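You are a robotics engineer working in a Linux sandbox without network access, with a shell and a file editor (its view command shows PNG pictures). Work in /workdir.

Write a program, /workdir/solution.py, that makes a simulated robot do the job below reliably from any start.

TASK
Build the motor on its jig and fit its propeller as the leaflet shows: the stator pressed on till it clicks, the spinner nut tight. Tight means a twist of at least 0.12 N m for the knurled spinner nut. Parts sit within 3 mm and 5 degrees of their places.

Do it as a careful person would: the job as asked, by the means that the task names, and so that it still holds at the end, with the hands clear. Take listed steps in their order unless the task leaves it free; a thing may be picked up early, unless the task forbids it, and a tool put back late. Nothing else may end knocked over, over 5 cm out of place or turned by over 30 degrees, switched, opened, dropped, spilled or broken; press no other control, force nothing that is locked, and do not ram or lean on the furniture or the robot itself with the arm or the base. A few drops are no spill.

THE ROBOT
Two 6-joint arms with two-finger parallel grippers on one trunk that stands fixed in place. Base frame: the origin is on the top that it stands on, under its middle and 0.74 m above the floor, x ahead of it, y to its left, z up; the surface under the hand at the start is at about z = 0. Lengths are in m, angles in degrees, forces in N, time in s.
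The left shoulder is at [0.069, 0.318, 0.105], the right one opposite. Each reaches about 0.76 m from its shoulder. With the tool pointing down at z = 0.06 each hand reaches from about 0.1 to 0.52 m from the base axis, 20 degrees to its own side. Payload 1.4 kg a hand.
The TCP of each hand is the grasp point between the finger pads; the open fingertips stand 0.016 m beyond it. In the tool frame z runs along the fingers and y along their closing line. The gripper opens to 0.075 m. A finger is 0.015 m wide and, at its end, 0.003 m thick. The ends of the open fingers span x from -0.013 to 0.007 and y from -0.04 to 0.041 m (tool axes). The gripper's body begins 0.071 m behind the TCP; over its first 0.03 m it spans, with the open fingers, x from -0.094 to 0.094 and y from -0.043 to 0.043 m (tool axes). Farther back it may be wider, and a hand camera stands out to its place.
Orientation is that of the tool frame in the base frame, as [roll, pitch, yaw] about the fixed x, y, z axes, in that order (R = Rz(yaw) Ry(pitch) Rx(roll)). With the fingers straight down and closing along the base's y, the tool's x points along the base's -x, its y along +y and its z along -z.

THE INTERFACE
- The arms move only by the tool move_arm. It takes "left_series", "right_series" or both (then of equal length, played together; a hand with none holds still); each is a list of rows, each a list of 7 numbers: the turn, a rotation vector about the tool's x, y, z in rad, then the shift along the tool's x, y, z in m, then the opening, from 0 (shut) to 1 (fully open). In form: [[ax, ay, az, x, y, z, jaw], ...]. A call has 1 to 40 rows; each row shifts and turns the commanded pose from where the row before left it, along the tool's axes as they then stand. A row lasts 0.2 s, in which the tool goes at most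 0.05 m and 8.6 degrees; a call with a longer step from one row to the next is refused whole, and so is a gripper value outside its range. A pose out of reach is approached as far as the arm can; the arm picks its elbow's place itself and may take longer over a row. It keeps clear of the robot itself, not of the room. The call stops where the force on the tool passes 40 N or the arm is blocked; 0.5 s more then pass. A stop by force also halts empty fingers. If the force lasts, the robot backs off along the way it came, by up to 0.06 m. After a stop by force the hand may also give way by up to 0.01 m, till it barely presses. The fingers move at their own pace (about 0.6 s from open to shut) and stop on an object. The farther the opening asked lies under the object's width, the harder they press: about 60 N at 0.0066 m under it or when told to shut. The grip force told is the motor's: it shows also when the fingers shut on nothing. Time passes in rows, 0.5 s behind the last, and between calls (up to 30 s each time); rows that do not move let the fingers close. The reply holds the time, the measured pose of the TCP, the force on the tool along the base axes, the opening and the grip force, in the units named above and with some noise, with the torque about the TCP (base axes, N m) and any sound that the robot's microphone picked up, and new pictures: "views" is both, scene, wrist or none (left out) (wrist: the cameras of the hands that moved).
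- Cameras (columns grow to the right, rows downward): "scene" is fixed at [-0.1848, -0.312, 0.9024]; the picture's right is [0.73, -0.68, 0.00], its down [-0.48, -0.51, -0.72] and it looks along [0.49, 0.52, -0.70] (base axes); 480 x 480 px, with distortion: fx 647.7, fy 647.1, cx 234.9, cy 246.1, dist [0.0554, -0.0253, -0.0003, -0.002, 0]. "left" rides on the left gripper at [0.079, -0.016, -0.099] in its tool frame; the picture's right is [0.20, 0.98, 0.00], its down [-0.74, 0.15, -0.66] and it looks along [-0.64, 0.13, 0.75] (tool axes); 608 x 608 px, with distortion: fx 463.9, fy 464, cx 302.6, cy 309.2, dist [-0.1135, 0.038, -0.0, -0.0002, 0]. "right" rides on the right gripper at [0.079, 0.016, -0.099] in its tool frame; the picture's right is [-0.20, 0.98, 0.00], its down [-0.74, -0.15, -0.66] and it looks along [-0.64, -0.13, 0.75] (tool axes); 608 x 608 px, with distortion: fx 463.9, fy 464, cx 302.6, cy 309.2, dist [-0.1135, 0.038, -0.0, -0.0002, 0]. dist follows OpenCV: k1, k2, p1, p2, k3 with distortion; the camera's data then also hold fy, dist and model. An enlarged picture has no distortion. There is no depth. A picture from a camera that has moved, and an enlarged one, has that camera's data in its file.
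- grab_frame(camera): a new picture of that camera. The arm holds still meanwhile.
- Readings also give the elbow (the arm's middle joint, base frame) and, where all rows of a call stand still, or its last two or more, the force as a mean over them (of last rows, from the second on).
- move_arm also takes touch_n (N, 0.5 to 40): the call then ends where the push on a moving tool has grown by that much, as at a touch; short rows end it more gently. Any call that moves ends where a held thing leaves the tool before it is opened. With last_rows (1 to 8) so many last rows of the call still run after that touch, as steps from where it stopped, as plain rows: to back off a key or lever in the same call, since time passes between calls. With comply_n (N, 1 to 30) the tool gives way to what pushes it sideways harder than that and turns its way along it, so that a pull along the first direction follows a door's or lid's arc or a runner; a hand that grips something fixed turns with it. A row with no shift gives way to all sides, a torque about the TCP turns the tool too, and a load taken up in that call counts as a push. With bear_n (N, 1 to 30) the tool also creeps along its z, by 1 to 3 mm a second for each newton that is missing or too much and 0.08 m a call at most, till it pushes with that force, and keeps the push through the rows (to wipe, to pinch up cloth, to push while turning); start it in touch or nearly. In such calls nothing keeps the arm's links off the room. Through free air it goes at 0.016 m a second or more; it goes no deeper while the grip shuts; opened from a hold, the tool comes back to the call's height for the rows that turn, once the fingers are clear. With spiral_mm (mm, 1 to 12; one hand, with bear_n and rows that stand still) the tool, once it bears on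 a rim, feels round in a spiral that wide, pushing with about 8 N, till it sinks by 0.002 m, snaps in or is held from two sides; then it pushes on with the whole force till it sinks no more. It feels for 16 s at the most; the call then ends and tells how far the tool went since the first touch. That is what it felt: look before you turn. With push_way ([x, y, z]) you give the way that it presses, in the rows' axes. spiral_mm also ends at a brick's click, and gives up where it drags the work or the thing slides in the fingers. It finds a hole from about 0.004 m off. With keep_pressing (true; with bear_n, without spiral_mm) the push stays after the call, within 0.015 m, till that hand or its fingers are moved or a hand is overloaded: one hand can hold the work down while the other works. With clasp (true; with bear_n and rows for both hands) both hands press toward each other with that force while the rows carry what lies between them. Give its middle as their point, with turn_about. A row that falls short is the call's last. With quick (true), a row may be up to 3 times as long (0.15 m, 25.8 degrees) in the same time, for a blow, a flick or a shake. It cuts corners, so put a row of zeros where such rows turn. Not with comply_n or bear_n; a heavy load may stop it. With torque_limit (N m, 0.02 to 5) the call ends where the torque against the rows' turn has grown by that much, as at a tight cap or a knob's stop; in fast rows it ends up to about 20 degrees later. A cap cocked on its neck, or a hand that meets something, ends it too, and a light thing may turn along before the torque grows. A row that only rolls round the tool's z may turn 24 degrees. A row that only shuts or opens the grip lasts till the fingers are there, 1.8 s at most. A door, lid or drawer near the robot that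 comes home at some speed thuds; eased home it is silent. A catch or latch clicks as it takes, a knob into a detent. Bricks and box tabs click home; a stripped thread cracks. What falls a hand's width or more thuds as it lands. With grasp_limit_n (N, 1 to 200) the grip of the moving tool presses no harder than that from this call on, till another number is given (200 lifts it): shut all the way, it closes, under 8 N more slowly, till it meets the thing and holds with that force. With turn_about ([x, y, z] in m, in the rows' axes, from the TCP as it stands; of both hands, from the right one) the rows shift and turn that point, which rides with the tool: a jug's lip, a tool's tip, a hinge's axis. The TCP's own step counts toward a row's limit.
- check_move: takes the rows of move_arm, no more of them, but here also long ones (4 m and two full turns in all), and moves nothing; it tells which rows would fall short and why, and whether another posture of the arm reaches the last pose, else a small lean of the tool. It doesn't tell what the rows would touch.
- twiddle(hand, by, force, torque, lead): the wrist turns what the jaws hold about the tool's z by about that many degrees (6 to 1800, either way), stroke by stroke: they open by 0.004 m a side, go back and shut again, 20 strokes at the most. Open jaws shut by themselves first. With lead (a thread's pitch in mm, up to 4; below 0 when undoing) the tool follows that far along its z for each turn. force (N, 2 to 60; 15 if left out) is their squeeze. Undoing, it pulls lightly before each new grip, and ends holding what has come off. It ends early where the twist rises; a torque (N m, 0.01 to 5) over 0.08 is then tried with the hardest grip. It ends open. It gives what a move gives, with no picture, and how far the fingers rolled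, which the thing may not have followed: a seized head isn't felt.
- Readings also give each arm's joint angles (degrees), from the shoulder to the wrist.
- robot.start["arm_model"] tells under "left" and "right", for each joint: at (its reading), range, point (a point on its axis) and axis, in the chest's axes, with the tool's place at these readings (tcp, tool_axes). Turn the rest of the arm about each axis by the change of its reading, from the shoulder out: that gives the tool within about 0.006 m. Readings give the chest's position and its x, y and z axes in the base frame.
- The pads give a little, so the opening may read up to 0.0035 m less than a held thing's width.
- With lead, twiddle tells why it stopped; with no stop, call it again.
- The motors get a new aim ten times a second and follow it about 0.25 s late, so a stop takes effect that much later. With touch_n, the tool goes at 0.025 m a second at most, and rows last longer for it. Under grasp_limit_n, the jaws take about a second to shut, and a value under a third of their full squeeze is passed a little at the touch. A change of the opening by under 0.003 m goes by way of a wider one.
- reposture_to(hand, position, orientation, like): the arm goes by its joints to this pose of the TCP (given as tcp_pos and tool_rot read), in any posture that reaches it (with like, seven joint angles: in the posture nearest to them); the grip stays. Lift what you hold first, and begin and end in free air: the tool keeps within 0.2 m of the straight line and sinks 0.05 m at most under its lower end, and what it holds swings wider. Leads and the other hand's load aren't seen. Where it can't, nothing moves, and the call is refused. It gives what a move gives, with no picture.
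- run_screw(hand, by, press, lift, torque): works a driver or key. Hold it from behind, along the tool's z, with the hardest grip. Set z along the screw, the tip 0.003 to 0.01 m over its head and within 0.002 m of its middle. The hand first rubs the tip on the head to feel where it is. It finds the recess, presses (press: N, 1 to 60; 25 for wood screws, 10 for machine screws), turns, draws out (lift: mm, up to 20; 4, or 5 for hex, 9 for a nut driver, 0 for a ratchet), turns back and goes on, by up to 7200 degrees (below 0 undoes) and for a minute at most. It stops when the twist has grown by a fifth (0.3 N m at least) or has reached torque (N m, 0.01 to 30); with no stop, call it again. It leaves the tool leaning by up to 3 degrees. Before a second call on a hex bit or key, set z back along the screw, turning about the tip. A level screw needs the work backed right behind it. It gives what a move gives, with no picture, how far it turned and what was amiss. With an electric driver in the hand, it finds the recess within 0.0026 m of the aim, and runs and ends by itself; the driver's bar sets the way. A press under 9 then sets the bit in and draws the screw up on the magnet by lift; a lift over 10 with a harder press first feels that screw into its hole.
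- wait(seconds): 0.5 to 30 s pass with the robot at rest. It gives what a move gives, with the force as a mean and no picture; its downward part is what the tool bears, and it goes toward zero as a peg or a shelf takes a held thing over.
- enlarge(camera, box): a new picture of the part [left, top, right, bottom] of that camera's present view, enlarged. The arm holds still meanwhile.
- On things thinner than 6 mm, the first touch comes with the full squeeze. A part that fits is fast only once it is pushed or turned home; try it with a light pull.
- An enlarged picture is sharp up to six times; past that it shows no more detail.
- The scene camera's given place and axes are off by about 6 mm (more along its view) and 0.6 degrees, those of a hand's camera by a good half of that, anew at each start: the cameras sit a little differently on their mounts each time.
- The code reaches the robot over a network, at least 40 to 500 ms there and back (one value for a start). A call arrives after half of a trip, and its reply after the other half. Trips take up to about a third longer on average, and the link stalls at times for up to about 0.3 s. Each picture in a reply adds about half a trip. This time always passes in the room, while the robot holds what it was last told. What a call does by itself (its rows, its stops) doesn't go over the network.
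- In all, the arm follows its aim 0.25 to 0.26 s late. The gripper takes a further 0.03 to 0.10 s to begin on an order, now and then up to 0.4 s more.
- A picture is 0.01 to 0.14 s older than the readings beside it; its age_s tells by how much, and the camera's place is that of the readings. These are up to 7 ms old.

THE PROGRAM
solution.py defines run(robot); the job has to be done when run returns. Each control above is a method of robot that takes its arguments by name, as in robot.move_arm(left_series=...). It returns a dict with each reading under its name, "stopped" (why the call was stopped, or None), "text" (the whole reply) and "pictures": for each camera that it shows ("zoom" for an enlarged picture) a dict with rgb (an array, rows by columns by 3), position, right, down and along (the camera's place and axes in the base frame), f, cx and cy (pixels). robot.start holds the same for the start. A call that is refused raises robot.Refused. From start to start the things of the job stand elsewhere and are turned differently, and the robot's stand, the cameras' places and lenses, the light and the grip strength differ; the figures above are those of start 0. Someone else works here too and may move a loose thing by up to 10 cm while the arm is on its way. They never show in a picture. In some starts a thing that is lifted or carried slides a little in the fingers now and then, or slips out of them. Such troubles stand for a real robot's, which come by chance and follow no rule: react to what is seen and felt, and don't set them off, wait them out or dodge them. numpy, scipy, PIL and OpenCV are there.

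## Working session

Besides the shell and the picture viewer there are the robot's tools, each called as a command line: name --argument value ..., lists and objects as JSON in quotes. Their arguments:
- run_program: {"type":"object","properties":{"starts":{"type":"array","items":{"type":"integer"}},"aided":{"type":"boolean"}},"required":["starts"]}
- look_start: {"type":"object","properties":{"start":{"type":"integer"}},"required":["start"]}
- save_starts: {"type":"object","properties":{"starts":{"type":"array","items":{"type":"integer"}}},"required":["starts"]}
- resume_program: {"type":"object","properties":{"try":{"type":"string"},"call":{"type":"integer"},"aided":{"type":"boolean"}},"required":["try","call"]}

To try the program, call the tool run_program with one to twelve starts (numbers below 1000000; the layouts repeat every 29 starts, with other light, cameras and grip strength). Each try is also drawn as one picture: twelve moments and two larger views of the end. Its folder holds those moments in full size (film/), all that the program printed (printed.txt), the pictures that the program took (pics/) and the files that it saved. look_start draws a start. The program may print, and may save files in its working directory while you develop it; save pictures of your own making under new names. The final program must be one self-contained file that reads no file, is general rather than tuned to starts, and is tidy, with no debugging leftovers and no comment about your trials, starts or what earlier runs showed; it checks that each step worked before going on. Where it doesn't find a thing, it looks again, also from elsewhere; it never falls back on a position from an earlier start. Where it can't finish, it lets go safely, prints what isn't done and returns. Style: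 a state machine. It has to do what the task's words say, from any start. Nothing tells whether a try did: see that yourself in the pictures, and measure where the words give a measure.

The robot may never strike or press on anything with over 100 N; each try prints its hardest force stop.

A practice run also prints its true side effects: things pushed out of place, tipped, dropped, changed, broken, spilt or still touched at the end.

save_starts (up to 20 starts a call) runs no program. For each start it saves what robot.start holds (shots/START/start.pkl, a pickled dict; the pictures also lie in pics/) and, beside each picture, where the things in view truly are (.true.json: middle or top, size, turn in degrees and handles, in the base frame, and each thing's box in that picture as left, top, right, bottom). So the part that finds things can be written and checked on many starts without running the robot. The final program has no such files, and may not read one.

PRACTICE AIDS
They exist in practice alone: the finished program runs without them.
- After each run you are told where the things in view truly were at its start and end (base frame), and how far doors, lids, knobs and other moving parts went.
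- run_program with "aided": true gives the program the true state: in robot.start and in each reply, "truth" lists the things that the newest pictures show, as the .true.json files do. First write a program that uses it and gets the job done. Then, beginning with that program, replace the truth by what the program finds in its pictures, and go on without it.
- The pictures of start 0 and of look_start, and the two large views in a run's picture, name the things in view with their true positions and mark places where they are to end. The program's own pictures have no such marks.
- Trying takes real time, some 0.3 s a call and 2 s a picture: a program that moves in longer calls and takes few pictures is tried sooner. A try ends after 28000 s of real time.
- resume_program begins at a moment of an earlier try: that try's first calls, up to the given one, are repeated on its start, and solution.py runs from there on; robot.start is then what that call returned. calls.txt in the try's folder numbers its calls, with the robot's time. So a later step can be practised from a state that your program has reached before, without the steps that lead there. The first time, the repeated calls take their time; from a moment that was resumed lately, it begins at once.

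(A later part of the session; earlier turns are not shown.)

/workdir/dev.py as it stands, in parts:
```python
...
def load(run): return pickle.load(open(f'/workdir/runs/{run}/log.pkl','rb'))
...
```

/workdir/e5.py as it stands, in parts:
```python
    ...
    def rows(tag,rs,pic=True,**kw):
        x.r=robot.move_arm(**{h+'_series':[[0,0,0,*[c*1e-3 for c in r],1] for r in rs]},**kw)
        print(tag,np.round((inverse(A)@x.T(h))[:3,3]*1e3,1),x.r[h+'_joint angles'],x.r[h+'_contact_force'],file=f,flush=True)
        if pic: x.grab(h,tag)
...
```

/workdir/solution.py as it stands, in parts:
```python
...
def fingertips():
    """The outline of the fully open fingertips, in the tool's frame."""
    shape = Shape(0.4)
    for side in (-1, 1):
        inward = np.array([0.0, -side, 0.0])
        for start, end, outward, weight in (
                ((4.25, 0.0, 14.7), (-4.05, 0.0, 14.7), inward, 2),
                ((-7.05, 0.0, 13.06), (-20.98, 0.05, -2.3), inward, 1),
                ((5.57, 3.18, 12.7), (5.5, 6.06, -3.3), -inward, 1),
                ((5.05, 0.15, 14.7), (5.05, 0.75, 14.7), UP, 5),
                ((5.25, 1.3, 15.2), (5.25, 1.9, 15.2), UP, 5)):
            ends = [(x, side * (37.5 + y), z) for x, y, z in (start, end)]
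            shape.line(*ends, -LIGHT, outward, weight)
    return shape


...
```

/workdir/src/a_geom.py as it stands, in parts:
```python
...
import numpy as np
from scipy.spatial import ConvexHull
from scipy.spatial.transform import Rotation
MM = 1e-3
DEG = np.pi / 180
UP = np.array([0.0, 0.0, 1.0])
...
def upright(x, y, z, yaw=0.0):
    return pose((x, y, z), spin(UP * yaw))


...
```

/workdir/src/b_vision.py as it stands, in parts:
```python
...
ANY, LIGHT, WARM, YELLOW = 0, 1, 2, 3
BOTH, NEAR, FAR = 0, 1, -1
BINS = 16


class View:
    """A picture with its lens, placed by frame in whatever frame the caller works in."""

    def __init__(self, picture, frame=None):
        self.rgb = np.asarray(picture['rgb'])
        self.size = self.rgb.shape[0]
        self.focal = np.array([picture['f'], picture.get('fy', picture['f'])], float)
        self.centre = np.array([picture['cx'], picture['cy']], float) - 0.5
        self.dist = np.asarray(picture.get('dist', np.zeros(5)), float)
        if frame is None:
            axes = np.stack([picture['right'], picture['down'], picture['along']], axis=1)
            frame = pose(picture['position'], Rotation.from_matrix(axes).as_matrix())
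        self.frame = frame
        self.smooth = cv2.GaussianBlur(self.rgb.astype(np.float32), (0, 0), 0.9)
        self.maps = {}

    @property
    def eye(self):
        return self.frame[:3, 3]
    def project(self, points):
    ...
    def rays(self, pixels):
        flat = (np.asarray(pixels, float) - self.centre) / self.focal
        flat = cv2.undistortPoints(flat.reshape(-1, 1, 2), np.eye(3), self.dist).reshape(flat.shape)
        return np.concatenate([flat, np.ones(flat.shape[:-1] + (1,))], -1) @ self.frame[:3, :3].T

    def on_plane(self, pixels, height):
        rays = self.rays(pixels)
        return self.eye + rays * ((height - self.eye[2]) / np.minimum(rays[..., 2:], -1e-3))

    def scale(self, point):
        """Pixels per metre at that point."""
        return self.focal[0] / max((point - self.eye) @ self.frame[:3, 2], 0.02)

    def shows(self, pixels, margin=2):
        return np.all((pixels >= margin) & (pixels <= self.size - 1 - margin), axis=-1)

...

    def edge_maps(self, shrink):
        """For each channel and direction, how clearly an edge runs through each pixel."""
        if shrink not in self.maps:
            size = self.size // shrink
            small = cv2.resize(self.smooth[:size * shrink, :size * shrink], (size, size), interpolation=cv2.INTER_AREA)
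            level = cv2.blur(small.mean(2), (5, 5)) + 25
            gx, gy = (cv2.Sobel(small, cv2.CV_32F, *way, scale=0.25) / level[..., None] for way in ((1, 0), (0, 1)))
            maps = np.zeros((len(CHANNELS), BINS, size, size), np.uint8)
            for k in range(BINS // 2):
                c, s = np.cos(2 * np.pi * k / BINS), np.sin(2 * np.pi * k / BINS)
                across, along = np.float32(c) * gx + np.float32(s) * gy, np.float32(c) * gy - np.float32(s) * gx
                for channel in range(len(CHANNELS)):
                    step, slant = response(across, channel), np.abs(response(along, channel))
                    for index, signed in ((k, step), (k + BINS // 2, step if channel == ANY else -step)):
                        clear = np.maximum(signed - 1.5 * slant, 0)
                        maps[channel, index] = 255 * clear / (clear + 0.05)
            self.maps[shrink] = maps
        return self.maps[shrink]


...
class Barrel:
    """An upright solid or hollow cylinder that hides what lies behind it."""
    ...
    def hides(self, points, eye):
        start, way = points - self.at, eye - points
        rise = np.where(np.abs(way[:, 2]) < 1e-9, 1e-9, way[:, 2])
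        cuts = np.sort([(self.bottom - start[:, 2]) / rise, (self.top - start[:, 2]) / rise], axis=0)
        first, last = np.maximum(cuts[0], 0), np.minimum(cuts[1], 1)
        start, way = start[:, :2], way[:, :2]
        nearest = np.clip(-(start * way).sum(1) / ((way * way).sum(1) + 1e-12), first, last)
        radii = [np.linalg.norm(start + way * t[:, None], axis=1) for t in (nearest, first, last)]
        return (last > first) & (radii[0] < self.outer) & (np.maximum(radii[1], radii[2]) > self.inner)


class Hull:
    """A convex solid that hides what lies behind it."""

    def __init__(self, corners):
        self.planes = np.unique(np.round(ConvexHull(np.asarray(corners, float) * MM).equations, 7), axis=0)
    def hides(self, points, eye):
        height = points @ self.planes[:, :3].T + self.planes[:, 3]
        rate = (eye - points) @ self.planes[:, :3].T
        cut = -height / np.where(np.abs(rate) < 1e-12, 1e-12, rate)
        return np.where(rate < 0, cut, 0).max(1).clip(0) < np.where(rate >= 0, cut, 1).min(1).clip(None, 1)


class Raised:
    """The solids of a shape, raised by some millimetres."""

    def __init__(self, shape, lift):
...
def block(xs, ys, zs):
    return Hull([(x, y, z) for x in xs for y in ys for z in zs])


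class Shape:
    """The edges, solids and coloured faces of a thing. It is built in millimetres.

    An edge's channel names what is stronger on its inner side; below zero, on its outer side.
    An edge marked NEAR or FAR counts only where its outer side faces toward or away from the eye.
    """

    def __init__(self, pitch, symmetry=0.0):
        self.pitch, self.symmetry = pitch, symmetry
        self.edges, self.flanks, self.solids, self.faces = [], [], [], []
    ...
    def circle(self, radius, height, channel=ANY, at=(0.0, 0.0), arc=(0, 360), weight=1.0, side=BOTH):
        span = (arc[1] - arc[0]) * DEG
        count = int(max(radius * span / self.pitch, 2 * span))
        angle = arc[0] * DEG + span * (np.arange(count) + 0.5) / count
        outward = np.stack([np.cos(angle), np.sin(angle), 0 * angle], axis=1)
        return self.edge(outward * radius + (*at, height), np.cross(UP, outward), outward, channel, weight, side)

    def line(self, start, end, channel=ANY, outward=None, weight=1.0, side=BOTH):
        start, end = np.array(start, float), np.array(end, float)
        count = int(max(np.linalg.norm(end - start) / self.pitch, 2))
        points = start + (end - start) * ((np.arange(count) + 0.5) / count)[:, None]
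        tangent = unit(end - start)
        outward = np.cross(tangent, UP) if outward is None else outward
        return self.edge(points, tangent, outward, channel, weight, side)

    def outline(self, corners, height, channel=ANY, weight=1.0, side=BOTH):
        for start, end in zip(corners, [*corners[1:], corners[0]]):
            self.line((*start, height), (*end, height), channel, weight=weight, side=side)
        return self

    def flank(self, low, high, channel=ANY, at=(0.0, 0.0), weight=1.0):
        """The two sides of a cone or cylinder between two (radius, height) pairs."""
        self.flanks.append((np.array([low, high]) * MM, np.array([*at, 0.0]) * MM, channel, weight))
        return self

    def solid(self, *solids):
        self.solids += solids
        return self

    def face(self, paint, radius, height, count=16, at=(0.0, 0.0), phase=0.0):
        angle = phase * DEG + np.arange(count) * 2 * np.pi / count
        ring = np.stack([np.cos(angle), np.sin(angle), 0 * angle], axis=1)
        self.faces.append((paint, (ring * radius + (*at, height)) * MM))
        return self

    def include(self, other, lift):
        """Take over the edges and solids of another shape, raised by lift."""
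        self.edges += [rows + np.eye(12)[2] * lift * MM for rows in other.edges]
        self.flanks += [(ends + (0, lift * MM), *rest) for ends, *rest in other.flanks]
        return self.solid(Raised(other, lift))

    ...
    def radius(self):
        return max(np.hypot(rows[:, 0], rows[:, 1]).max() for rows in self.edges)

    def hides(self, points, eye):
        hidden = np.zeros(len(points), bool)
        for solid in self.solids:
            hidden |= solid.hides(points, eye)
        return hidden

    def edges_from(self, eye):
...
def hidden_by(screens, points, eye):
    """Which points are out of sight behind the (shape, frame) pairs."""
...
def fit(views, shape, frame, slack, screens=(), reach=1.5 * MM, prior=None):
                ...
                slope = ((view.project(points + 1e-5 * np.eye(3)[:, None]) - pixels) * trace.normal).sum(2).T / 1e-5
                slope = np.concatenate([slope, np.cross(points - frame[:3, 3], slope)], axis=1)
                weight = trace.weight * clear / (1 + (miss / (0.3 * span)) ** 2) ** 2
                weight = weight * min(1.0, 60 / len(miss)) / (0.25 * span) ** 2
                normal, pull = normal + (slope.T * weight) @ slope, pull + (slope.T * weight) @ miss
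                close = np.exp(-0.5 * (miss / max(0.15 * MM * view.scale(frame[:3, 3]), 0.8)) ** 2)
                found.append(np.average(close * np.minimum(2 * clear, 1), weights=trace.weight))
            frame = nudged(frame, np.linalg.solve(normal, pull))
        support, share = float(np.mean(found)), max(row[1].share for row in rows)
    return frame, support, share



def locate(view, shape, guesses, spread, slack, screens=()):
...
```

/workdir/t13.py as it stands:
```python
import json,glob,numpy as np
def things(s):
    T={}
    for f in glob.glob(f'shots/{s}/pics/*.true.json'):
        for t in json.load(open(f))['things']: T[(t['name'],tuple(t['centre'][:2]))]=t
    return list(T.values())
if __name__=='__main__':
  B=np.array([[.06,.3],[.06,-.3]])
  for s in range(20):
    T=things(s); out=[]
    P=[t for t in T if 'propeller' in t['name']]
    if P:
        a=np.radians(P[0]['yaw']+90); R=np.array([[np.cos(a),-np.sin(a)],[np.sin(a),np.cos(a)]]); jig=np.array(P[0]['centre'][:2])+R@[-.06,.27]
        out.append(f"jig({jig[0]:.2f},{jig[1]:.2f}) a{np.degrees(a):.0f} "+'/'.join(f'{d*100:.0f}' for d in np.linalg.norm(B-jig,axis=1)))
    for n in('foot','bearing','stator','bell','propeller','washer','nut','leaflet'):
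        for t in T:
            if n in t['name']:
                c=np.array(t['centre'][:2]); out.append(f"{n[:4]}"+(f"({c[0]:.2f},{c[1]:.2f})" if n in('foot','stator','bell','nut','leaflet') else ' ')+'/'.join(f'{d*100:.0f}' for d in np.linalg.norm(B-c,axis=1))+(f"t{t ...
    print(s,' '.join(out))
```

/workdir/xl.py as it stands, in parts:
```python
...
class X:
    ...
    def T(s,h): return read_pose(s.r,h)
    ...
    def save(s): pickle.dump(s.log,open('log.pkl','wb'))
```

```bash
cd /workdir && mkdir -p old && cp -r src old/src_v0
python3 - <<'E'
import re
s=open('src/b_vision.py').read()
s=s.replace('''BINS = 16

''','''BINS = 16

# Ranges of redness, blueness and brightness, as logarithms and compared with the bench's mat.
PAINTS = dict(
    mat=((-0.09, 0.09), (-0.05, 0.05), (-0.8, 0.55)),
    cream=((0.17, 0.42), (-0.16, 0.0), (-0.45, 0.9)),
    steel=((0.11, 0.34), (-0.01, 0.12), (-1.0, 0.7)),
    black=((0.11, 0.38), (-0.04, 0.13), (-2.2, -0.4)),
    teal=((-1.2, -0.14), (-0.06, 0.14), (-1.6, 0.1)),
    seal=((0.38, 1.2), (-0.1, 0.08), (-1.3, 0.2)),
    red=((0.9, 2.6), (-0.3, 0.12), (-1.7, 0.1)),
    brass=((0.15, 0.58), (-1.2, -0.16), (-1.2, 0.4)),
    copper=((0.45, 1.3), (-0.9, -0.12), (-1.4, 0.2)))

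''')
s=s.replace('''        self.maps = {}

    @property
    def eye''','''        self.maps, self.paints = {}, {}

    @property
    def eye''')
s=s.replace('''    def edge_maps(self, shrink):''','''    def paint(self, name):
        """Which pixels have that paint."""
        if not self.paints:
            level = np.log(self.smooth + 8)
            tones = np.dstack([level[..., 0] - level[..., 1], level[..., 2] - level[..., 1], level.mean(2)])
            sample = tones[::4, ::4].reshape(-1, 3)
            sample = sample[(sample[:, 0] < -0.13) & (sample[:, 2] > 3.8)]
            mat = np.median(sample, axis=0) if len(sample) > 500 else np.full(3, 9.0)
            for paint, ranges in PAINTS.items():
                self.paints[paint] = cv2.inRange(tones, *(mat + np.transpose(ranges))) > 0
        return self.paints[name]

    def in_plain_sight(self, screens, border=8):
        """Which pixels look past the screens, with a border of so many pixels."""
        ticks = np.arange(self.size // 4) * 4 + 1.5
        far = self.eye + self.rays(np.dstack(np.meshgrid(ticks, ticks)).reshape(-1, 2))
        hidden = np.uint8(hidden_by(screens, far, self.eye)).reshape(len(ticks), -1)
        hidden = cv2.dilate(hidden, np.ones((2 * (border // 4) + 1,) * 2, np.uint8))
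        return cv2.resize(hidden, (self.size, self.size), interpolation=cv2.INTER_NEAREST) == 0

    def sample(self, mask, pixels):
        cells = np.clip(np.rint(pixels).astype(int), 0, self.size - 1)
        return mask[cells[..., 1], cells[..., 0]] & self.shows(pixels)

    def edge_maps(self, shrink):''')
s=s.replace('''        return (last > first) & (radii[0] < self.outer) & (np.maximum(radii[1], radii[2]) > self.inner)
''','''        return (last > first) & (radii[0] < self.outer) & (np.maximum(radii[1], radii[2]) > self.inner)

    def gap(self, points):
        """About how far each point is from it; below zero inside."""
        aside = np.hypot(points[..., 0] - self.at[0], points[..., 1] - self.at[1]) - self.outer
        return np.maximum(aside, points[..., 2] - self.top)
''')
s=s.replace('''.min(1).clip(None, 1)

''','''.min(1).clip(None, 1)

    def gap(self, points):
        return (points @ self.planes[:, :3].T + self.planes[:, 3]).max(-1)

''')
s=s.replace('''    def face(self, paint, radius, height, count=16, at=(0.0, 0.0), phase=0.0):
        angle = phase * DEG + np.arange(count) * 2 * np.pi / count
        ring = np.stack([np.cos(angle), np.sin(angle), 0 * angle], axis=1)
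        self.faces.append((paint, (ring * radius + (*at, height)) * MM))
        return self
''','''    def band(self, paint, share, radius, height):
        """At least that share of a circle about its axis has the paint."""
        self.faces.append((paint, share, ring(radius, height, 10) * MM, False))
        return self

    def patches(self, paint, share, points):
        """At least that share of the points, which turn with the thing, have the paint."""
        self.faces.append((paint, share, np.array(points) * MM, True))
        return self
''')
s=s.replace('''class Shape:
''','''def ring(radius, height, count, phase=0):
    angle = phase * DEG + np.arange(count) * 2 * np.pi / count
    return np.stack([radius * np.cos(angle), radius * np.sin(angle), height + 0 * angle], axis=1)


class Shape:
''')
s=s.replace('''        return max(np.hypot(rows[:, 0], rows[:, 1]).max() for rows in self.edges)
''','''        return max(np.hypot(rows[:, 0], rows[:, 1]).max() for rows in self.edges)

    @property
    def turns(self):
        """Turns about its axis that make it look different."""
        step = min(4 * MM / self.radius, 6 * DEG)
        return np.linspace(0, self.symmetry * DEG, max(int(self.symmetry * DEG / step), 1), endpoint=False)
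''')
s=s.replace('''support, share



def locate''','''support, share


def locate''')
s+='''

def spot(view, shape, level, plain, count=4):
    """Frames on that level where the plain part of the picture has the shape's paints, the likeliest first."""
    paint, _, points, _ = shape.faces[0]
    stride, top = 2 if shape.radius < 0.03 else 3, UP * points[0, 2]
    busy = cv2.blur(np.float32(view.paint(paint) & plain), (31, 31)) > 0.015
    origins = view.on_plane(np.argwhere(busy[::stride, ::stride])[:, ::-1] * stride, level + top[2]) - top if busy.any() else np.zeros((0, 3))
    origins = origins[np.linalg.norm(origins - view.eye, axis=1) < 1.3]
    yaws, scores, turned_yet = np.zeros(len(origins)), np.zeros(len(origins)), False
    for paint, least, points, turning in shape.faces:
        if turning and not turned_yet:
            yaws, turned_yet = np.tile(shape.turns, len(origins)), True
            origins, scores = np.repeat(origins, len(shape.turns), axis=0), np.repeat(scores, len(shape.turns))
        flat = np.exp(1j * yaws)[:, None] * (points[:, 0] + 1j * points[:, 1])
        pixels = view.project(origins[:, None] + np.dstack([flat.real, flat.imag, 0 * flat.real + points[:, 2]]))
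        share = view.sample(view.paint(paint) & plain, pixels).sum(1) / np.maximum(view.sample(plain, pixels).sum(1), 0.7 * len(points))
        origins, yaws, scores = (values[share >= least] for values in (origins, yaws, scores + share))
    found = []
    while len(origins) and len(found) < count:
        apart = np.linalg.norm(origins - origins[scores.argmax()], axis=1)
        best = (apart < 0.004) & (scores > scores.max() - 0.05)
        found.append(upright(*origins[best].mean(0), yaws[scores.argmax()]))
        origins, yaws, scores = (values[apart > min(shape.radius, 0.03) + 0.005] for values in (origins, yaws, scores))
    return found
'''
open('src/b_vision.py','w').write(s)
E
cat > src/c_shapes.py <<'E'

# ---------------------------------------------------------------- the gripper

def fingertips():
    """The outline of the fully open fingertips, in the tool's frame."""
    shape = Shape(0.4)
    for side in (-1, 1):
        inward = np.array([0.0, -side, 0.0])
        for start, end, outward, weight in (
                ((4.25, 0.0, 14.7), (-4.05, 0.0, 14.7), inward, 2),
                ((-7.05, 0.0, 13.06), (-20.98, 0.05, -2.3), inward, 1),
                ((5.57, 3.18, 12.7), (5.5, 6.06, -3.3), -inward, 1),
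                ((5.05, 0.15, 14.7), (5.05, 0.75, 14.7), UP, 5),
                ((5.25, 1.3, 15.2), (5.25, 1.9, 15.2), UP, 5)):
            ends = [(x, side * (37.5 + y), z) for x, y, z in (start, end)]
            shape.line(*ends, -LIGHT, outward, weight)
    return shape


@lru_cache(maxsize=None)
def gripper(opening):
    """What the fingers, so many millimetres apart, and the palm hide from the hand's camera."""
    shape = Shape(1.0).solid(block((-100, 30), (-100, 100), (-110, -64)))
    tip = [(6, -0.3, 15.8), (-6, -0.3, 15.8), (6, 3.5, 15.8), (-6, 3.5, 15.8)]
    knee = [(7.5, -0.3, -12), (-29, -0.3, -12), (7.5, 8.5, -12), (-29, 8.5, -12)]
    root = [(13, 0, -66), (-64, 0, -66), (13, 30, -66), (-64, 30, -66)]
    for side in (-1, 1):
        for corners in (tip + knee, knee + root):
            shape.solid(Hull([(x, side * (opening / 2 + y), z) for x, y, z in corners]))
    return shape


@lru_cache(maxsize=None)
def hand_sections(opening):
    """Points on the fingertips, fingers, palm, camera and gripper body, in the tool's frame."""
    def fingers(*layers):
        return [(x, side * (opening / 2 + y), z) for z, back, front, thickness in layers
                for x in np.linspace(back, front, 3) for y in (0, thickness) for side in (-1, 1)]

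    sections = (fingers((16, -6, 6, 3.5), (2, -17, 7, 6), (-12, -29, 7.5, 8.5)),
                fingers((-12, -29, 7.5, 8.5), (-32, -55, 9, 12), (-52, -92, 10, 16), (-66, -94, 10, 16)),
                product((-90, -44, 2), (-45, 0, 45), (-68, -88)),
                product((20, 65, 94), (-30, 30), (-85, -113)),
                np.vstack([ring(32, z, 6) - (44, 0, 0) for z in (-90, -130, -166)]))
    return [np.array(list(points)) * MM for points in sections]


WRIST_HOUSING = np.array(list(product((-155, -85), (-30, 30), (-125, -195)))) * MM


# ---------------------------------------------------------------- the parts, each with z = 0 at its underside

def turned(angle, x, y, z):
    c, s = np.cos(angle * DEG), np.sin(angle * DEG)
    return c * x - s * y, s * x + c * y, z


def square(half):
    return [(half, -half), (half, half), (-half, half), (-half, -half)]


def jig_shape():
    shape = Shape(2.5, 90).outline(square(59.7), 6.6, -LIGHT, side=FAR).flank((42, 10), (42, 32), YELLOW)
    shape.circle(42.0, 34.0, YELLOW, side=FAR).circle(42.1, 34.6, LIGHT, side=NEAR, weight=0.5)
    shape.circle(42.0, 8.0, LIGHT, side=NEAR)
    for at in square(49.5):
        shape.circle(3.86, 8.4, LIGHT, at)
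    for angle in range(0, 360, 90):
        shape.flank((2.1, 36), (2.1, 41), -YELLOW, turned(angle, 33, 0, 0)[:2])
    shape.band('cream', 0.8, 22, 35).band('cream', 0.8, 37, 35).band('black', 0.35, 53, 7).band('mat', 0.3, 95, 0)
    shape.patches('black', 0.55, [*ring(62, 7, 4, 45), *ring(66, 7, 4, 33), *ring(66, 7, 4, 57)])
    return shape.solid(Barrel(41.5, 8, 33.5), block((-59, 59), (-59, 59), (0, 7)))


def foot_shape(rim=ANY, holes=True):
    shape = Shape(1.5, 90).circle(12.47, 27.65).circle(9.71, 27.05).flank((12.47, 14), (12.47, 26))
    shape.circle(14.5, 11.1, side=FAR).flank((14.5, 5), (14.5, 9))
    for angle in range(0, 360, 90):
        hole = turned(angle, 33, 0, 0)[:2]
        if holes:
            shape.circle(2.32, 4, ANY, hole, weight=2)
        shape.circle(6.35, 4, rim, hole, (angle - 85, angle + 85)).circle(21.94, 4, rim, arc=(angle + 22, angle + 68))
        shape.line(turned(angle, 22, -6.5, 4), turned(angle, 33, -6.5, 4), rim)
        shape.line(turned(angle, 33, 6.5, 4), turned(angle, 22, 6.5, 4), rim)
    shape.band('steel', 0.7, 18, 4).band('mat', 0.3, 46, 0)
    shape.patches('steel', 0.7, ring(27, 4, 4)).patches('mat', 0.5, ring(33, 0, 4, 45))
    shape.solid(block((-38, 38), (-6, 6), (0, 3.6)), block((-6, 6), (-38, 38), (0, 3.6)))
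    return shape.solid(Barrel(12.1, 0, 27.4, 10.2), Barrel(14.1, 0, 10.8, 10.2), Barrel(21.5, 0, 3.6))


def seat_shape():
    """The jig with the foot on it."""
    return jig_shape().include(foot_shape(-YELLOW, holes=False), 35)


def bearing_shape():
    shape = Shape(0.6).circle(7.94, 5.85, WARM).circle(5.37, 5.85, -WARM)
    shape.circle(9.14, 6.25, side=FAR).circle(9.42, 0.58, side=NEAR).flank((9.42, 0.6), (9.42, 5.4))
    return shape.band('seal', 0.5, 6.7, 6).band('mat', 0.2, 32, -5).solid(Barrel(9.2, 0, 5.6, 3.8))


def spacer_shape():
    shape = Shape(0.6).circle(9.39, 7.61, YELLOW, side=FAR).circle(9.39, 0.3, YELLOW, side=NEAR)
    shape.circle(6.49, 7.61, side=NEAR).flank((9.29, 0.6), (9.29, 7.3), YELLOW)
    return shape.band('brass', 0.6, 7.8, 8).band('mat', 0.2, 32, -5).solid(Barrel(9.1, 0, 7.4, 6.7))


def stator_shape():
    shape = Shape(1.0, 30).circle(14.75, 14, weight=0.5).circle(12.85, 13.95).circle(12.85, 0.45, side=FAR)
    for angle in range(0, 360, 30):
        shape.line(turned(angle, 22.3, -4, 12.26), turned(angle, 22.3, 4, 12.26), side=NEAR)
        shape.line(turned(angle, 20.5, -3, 13.75), turned(angle, 20.5, 3, 13.75), WARM)
        shape.line(turned(angle, 14.95, 2.5, 13.75), turned(angle, 14.95, -2.5, 13.75), WARM)
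    shape.band('copper', 0.5, 17.8, 14).band('mat', 0.3, 32, 0)
    return shape.solid(Barrel(20.0, 0, 13.5, 13.2), Barrel(21.9, 1, 12, 13.2))


def bell_shape():
    shape = Shape(1.5, 60).circle(27, 31, side=FAR).circle(27, 19.4, side=NEAR).flank((27, 4), (27, 30))
    shape.circle(11.06, 34.8).flank((3.1, 37), (3.1, 53), WARM, weight=2)
    for angle in range(0, 360, 60):
        shape.circle(4.94, 31, ANY, turned(angle, 17.6, 0, 0)[:2])
    shape.band('teal', 0.7, 24.5, 31).band('mat', 0.2, 40, 0)
    return shape.solid(Barrel(26.6, 3, 30.5), Barrel(10.6, 30, 34.4), Barrel(2.6, 33, 54))


# Along a blade: distance from the hub's middle, half the chord, and rise of the high edge.
BLADE = ((14, 5.9, 3.5), (48, 12.4, 4.0), (80, 10.7, 2.5), (107, 7.9, 1.26), (118, 6.2, 0.9), (127, 2.0, 0.3))


def blade_edges():
    return [[(end * side * half, end * out, 5 - side * rise) for out, half, rise in BLADE] for end in (-1, 1) for side in (-1, 1)]


def hub_shape():
    """The propeller, as it is measured from close by."""
    shape = Shape(0.6).circle(11.2, 9.9, side=NEAR).circle(3.4, 9.6)
    for arc in ((-45, 45), (135, 225)):
        shape.circle(11.2, 9.7, -LIGHT, arc=arc, side=FAR).circle(11.0, 0.0, -LIGHT, arc=arc, side=NEAR)
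    return shape.solid(Barrel(10.7, 0, 9.5, 3.7))


def propeller_shape():
    shape, edges = Shape(2.5, 180).include(hub_shape(), 0), np.array(blade_edges())
    for edge in edges:
        for start, end in zip(edge, edge[1:-1]):
            shape.line(start, end, -LIGHT if abs(end[1]) < 110 else ANY, np.array([np.sign(end[0]), 0.0, 0.0]))
    for end in (-1, 1):
        shape.line((-7, end * 107, 5), (7, end * 107, 5), -LIGHT, np.array([0.0, end, 0.0]), weight=3)
    shape.band('black', 0.7, 7.5, 10).band('mat', 0.3, 55, -10)
    shape.patches('black', 0.85, [(0, y, 5) for y in (-95, -75, -50, -25, 25, 50, 75, 95)])
    shape.patches('mat', 0.5, list(product((-22, 22), (-95, -60, 60, 95), (5,))))
    return shape.patches('cream', 0.0, [(0, y, 5) for y in (-120, -112, 112, 120)])


def blades_shape():
    """What the propeller hides."""
    edges = np.array(blade_edges())
    return hub_shape().solid(*(Hull(blade[:, k:k + 2].reshape(-1, 3) * (1.15, 1, 1) + (0, 0, 0))
                               for blade in (edges[:2], edges[2:]) for k in range(len(BLADE) - 1)))


def washer_shape():
    shape = Shape(0.6).circle(10.98, 4.65, WARM, side=FAR).circle(10.98, 0.37, WARM, side=NEAR)
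    shape.circle(3.23, 4.65, side=NEAR).flank((10.9, 0.6), (10.9, 4.4), WARM)
    return shape.band('red', 0.7, 7, 5).band('mat', 0.2, 32, -5).solid(Barrel(10.6, 0, 4.5, 3.7))


def nut_shape():
    shape = Shape(0.8).circle(11, 12, side=NEAR).circle(11, 0.0, side=NEAR).flank((11, 1), (11, 11))
    shape.flank((11, 12), (9.14, 17)).flank((9.14, 17), (7.2, 21.5)).circle(2.0, 26.3)
    shape.band('steel', 0.8, 6, 12).band('mat', 0.6, 24, 8)
    return shape.solid(Barrel(10.5, 0, 11.5), Barrel(8.5, 11, 17), Barrel(6, 17, 21))


class Kind:
    """A kind of part. It is described in millimetres and degrees.

    level: where its underside lies, about, before it is used.
    width, tips: what the fingers span, and how far over its underside they end.
    mouth, rest: its underside's height over the bench as it begins to slip on, and when it is home.
    lean: how far the hand may lean while fitting it.
    """

    def __init__(self, name, shape, radius, height, level=0, width=0, tips=0, mouth=0, rest=0, lean=0, outline=None, cover=None):
        self.name, self.shape, self.outline, self.cover = name, shape, outline or shape, cover or shape
        self.radius, self.height, self.level = radius * MM, height * MM, level * MM
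        self.width, self.tips, self.mouth, self.rest, self.lean = width * MM, tips * MM, mouth * MM, rest * MM, lean * DEG


JIG = Kind('jig', jig_shape(), 70, 43)
SEAT = Kind('jig with the foot', seat_shape(), 56, 63)
FOOT = Kind('motor foot', foot_shape(), 39.5, 28, 0, 25, 16, 43, 35, 15)
BEARING = Kind('bearing', bearing_shape(), 9.5, 6, 10, 19, 2.8, 63, 0, 9)
SPACER = Kind('brass spacer', spacer_shape(), 9.5, 8, 10, 19, 4, 63, 0, 9)
STATOR = Kind('stator', stator_shape(), 23, 14, 0, 45, 3, 62.5, 46, 12)
BELL = Kind('rotor bell', bell_shape(), 27, 54.5, 0, 54, 17, 63, 37, 15)
PROPELLER = Kind('propeller', hub_shape(), 11, 10, 12, 22, 3, 91.5, 72, 18, propeller_shape(), blades_shape())
WASHER = Kind('red washer', washer_shape(), 11, 5, 10, 22, 1.5, 91.5, 82, 12)
NUT = Kind('spinner nut', nut_shape(), 11, 26, 0, 22, 6, 91.5, 87, 12)
RINGS = (BEARING, SPACER, WASHER)
PARTS = (FOOT, BEARING, SPACER, STATOR, BELL, PROPELLER, WASHER, NUT)
E
sed -i '1i from functools import lru_cache\nfrom itertools import product\n' src/a_geom.py
sed -i 's/^from scipy.spatial import ConvexHull/from scipy.optimize import least_squares\nfrom scipy.spatial import ConvexHull/' src/a_geom.py
cat > t25.py <<'E'
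exec(open('/workdir/dev.py').read())
S=pickle.load(open('v/survey2.pkl','rb')); G=gripper(75)
N={'motor foot':FOOT,'ball bearing':BEARING,'brass spacer':SPACER,'copper wound stator':STATOR,'rotor bell':BELL,'black propeller':PROPELLER,'red washer':WASHER,'knurled spinner nut':NUT}
from t13 import things
res=[]; tt=dict(spot=0,loc=0,plain=0); n=0
for s in map(int,sys.argv[1:]):
    JT,D=S[s]; T=[(JIG,JT[:3,3])]
    for d in D:
        for t in d['truth'] or []:
            if t['name'] in N: T.append((N[t['name']],np.array(t['centre'])))
    for i,d in enumerate(D):
        if d['tag']=='J': continue
        v=View(d['pic'],d['tool']@d['mount']); scr=[(G,d['tool'])]; t0=time.time(); plain=v.in_plain_sight(scr); tt['plain']+=time.time()-t0; n+=1
        for k in (JIG,)+PARTS:
            t0=time.time(); C=spot(v,k.outline,k.level,plain); tt['spot']+=time.time()-t0; hit=[]
            for F in C:
                t0=time.time(); sh=k.outline
                gs=[F@upright(0,0,0,y) for y in (sh.turns if k in(STATOR,BELL) else [0])]
                F2,sup,share=locate(v,sh,gs,.004 if sh.radius<.03 else .008,(.006,.006,.004 if k.level else .002,.02,.02,.08 if sh.symmetry else .001),scr); tt['loc']+=time.time()-t0
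                e=min([np.hypot(*(c-F2[:3,3])[:2]) for kk,c in T if kk is k]+[9]); hit.append(F2[:3,3])
                res.append((s,i,k.name,e<.04,sup,share,np.linalg.norm(v.eye-F2[:3,3]),F2[:3,3]))
            for c in {tuple(c) for kk,c in T if kk is k}:
                c=np.array(c); P=c+ring(k.outline.radius+.01,0,8)
                if v.sample(plain,v.project(P)).all() and np.linalg.norm(v.eye-c)<.62 and not any(np.hypot(*(h-c)[:2])<.04 for h in hit): print('miss',s,i,k.name,np.linalg.norm(v.eye-c).round(2),v.project(c).round())
print({k:round(t/n,2) for k,t in tt.items()})
for k in (JIG,)+PARTS:
    for ok in(True,False):
        a=np.array([r[4:7] for r in res if r[2]==k.name and r[3]==ok])
        if len(a): print(k.name,ok,len(a),np.percentile(a[:,0],[0,10,50,90,100]).round(2))
pickle.dump(res,open(f'v/res{sys.argv[1]}.pkl','wb'))
E
(python3 t25.py 0 1 2 3 4 > v/o1.txt 2>&1 & python3 t25.py 8 10 13 14 15 19 > v/o2.txt 2>&1; wait); cat v/o1.txt v/o2.txt
```

```text
miss 1 20 brass spacer 0.56 [189. 218.]
miss 2 12 brass spacer 0.62 [504. 137.]
miss 4 7 bearing 0.4 [258. 153.]
{'spot': 0.16, 'loc': 0.73, 'plain': 0.02}
jig True 19 [0.34 0.69 0.86 0.89 0.93]
jig False 1 [0.13 0.13 0.13 0.13 0.13]
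motor foot True 17 [0.38 0.49 0.53 0.8  0.83]
motor foot False 293 [0.01 0.07 0.2  0.33 0.59]
bearing True 49 [0.28 0.42 0.62 0.68 0.77]
bearing False 39 [0.25 0.29 0.38 0.46 0.49]
brass spacer True 20 [0.31 0.38 0.81 0.89 0.89]
brass spacer False 175 [0.13 0.23 0.34 0.49 0.75]
stator True 22 [0.58 0.62 0.67 0.75 0.77]
rotor bell True 21 [0.32 0.38 0.52 0.82 0.85]
rotor bell False 3 [0.29 0.3  0.35 0.41 0.43]
propeller True 34 [0.25 0.28 0.68 0.78 0.81]
propeller False 47 [0.09 0.19 0.31 0.41 0.49]
red washer True 24 [0.63 0.67 0.81 0.91 0.94]
spinner nut True 18 [0.4  0.64 0.73 0.86 0.87]
spinner nut False 247 [0.13 0.2  0.34 0.46 0.64]
miss 8 12 bearing 0.6 [459. 159.]
miss 8 16 spinner nut 0.36 [163.  78.]
miss 8 20 bearing 0.57 [179. 186.]
miss 10 7 brass spacer 0.49 [241. 311.]
miss 10 12 brass spacer 0.56 [425. 187.]
miss 14 0 brass spacer 0.51 [363. 407.]
miss 14 7 bearing 0.39 [275. 139.]
{'spot': 0.15, 'loc': 0.73, 'plain': 0.02}
jig True 29 [0.48 0.68 0.81 0.89 0.94]
jig False 2 [0.17 0.18 0.2  0.23 0.23]
motor foot True 27 [0.44 0.49 0.58 0.8  0.85]
motor foot False 336 [0.03 0.06 0.22 0.33 0.54]
bearing True 52 [0.36 0.47 0.63 0.69 0.75]
bearing False 52 [0.3  0.32 0.41 0.47 0.55]
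brass spacer True 24 [0.32 0.42 0.74 0.85 0.89]
brass spacer False 205 [0.1  0.2  0.31 0.47 0.64]
stator True 27 [0.54 0.6  0.69 0.75 0.84]
rotor bell True 25 [0.39 0.44 0.73 0.84 0.87]
rotor bell False 1 [0.28 0.28 0.28 0.28 0.28]
propeller True 40 [0.26 0.3  0.67 0.76 0.79]
propeller False 69 [0.06 0.22 0.31 0.37 0.51]
red washer True 28 [0.42 0.59 0.75 0.87 0.91]
spinner nut True 24 [0.33 0.68 0.78 0.86 0.86]
spinner nut False 336 [0.11 0.2  0.36 0.48 0.72]
```

```bash
cd /workdir && cat > t26.py <<'E'
exec(open('/workdir/dev.py').read())
S=pickle.load(open('v/survey2.pkl','rb')); R=pickle.load(open('v/res0.pkl','rb'))+pickle.load(open('v/res8.pkl','rb')); ims=[]
for k in (FOOT,BEARING,SPACER,BELL,PROPELLER,NUT):
    F=sorted([r for r in R if r[2]==k.name and not r[3]],key=lambda r:-r[4])[:11]; T=sorted([r for r in R if r[2]==k.name and r[3]],key=lambda r:r[4])[:5]
    row=[]
    for r in F+T:
        d=S[r[0]][1][r[1]]; v=View(d['pic'],d['tool']@d['mount']); c=v.project(r[7]+UP*k.height/2); h=int(max(k.outline.radius*1.2,.035)*v.scale(r[7]))
        im=cv2.resize(cv2.getRectSubPix(v.rgb,(2*h,2*h),tuple(map(float,c))),(120,120),interpolation=cv2.INTER_CUBIC)
        cv2.putText(im,f'{r[4]:.2f} {r[6]:.2f}',(2,12),0,.4,(0,255,0) if r[3] else (255,60,60),1); row.append(im)
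    row+=[np.zeros((120,120,3),np.uint8)]*(16-len(row)); ims.append(np.hstack(row))
Image.fromarray(np.vstack(ims)).save('v/a.png')
E
python3 t26.py
```

```text
(no output)
```

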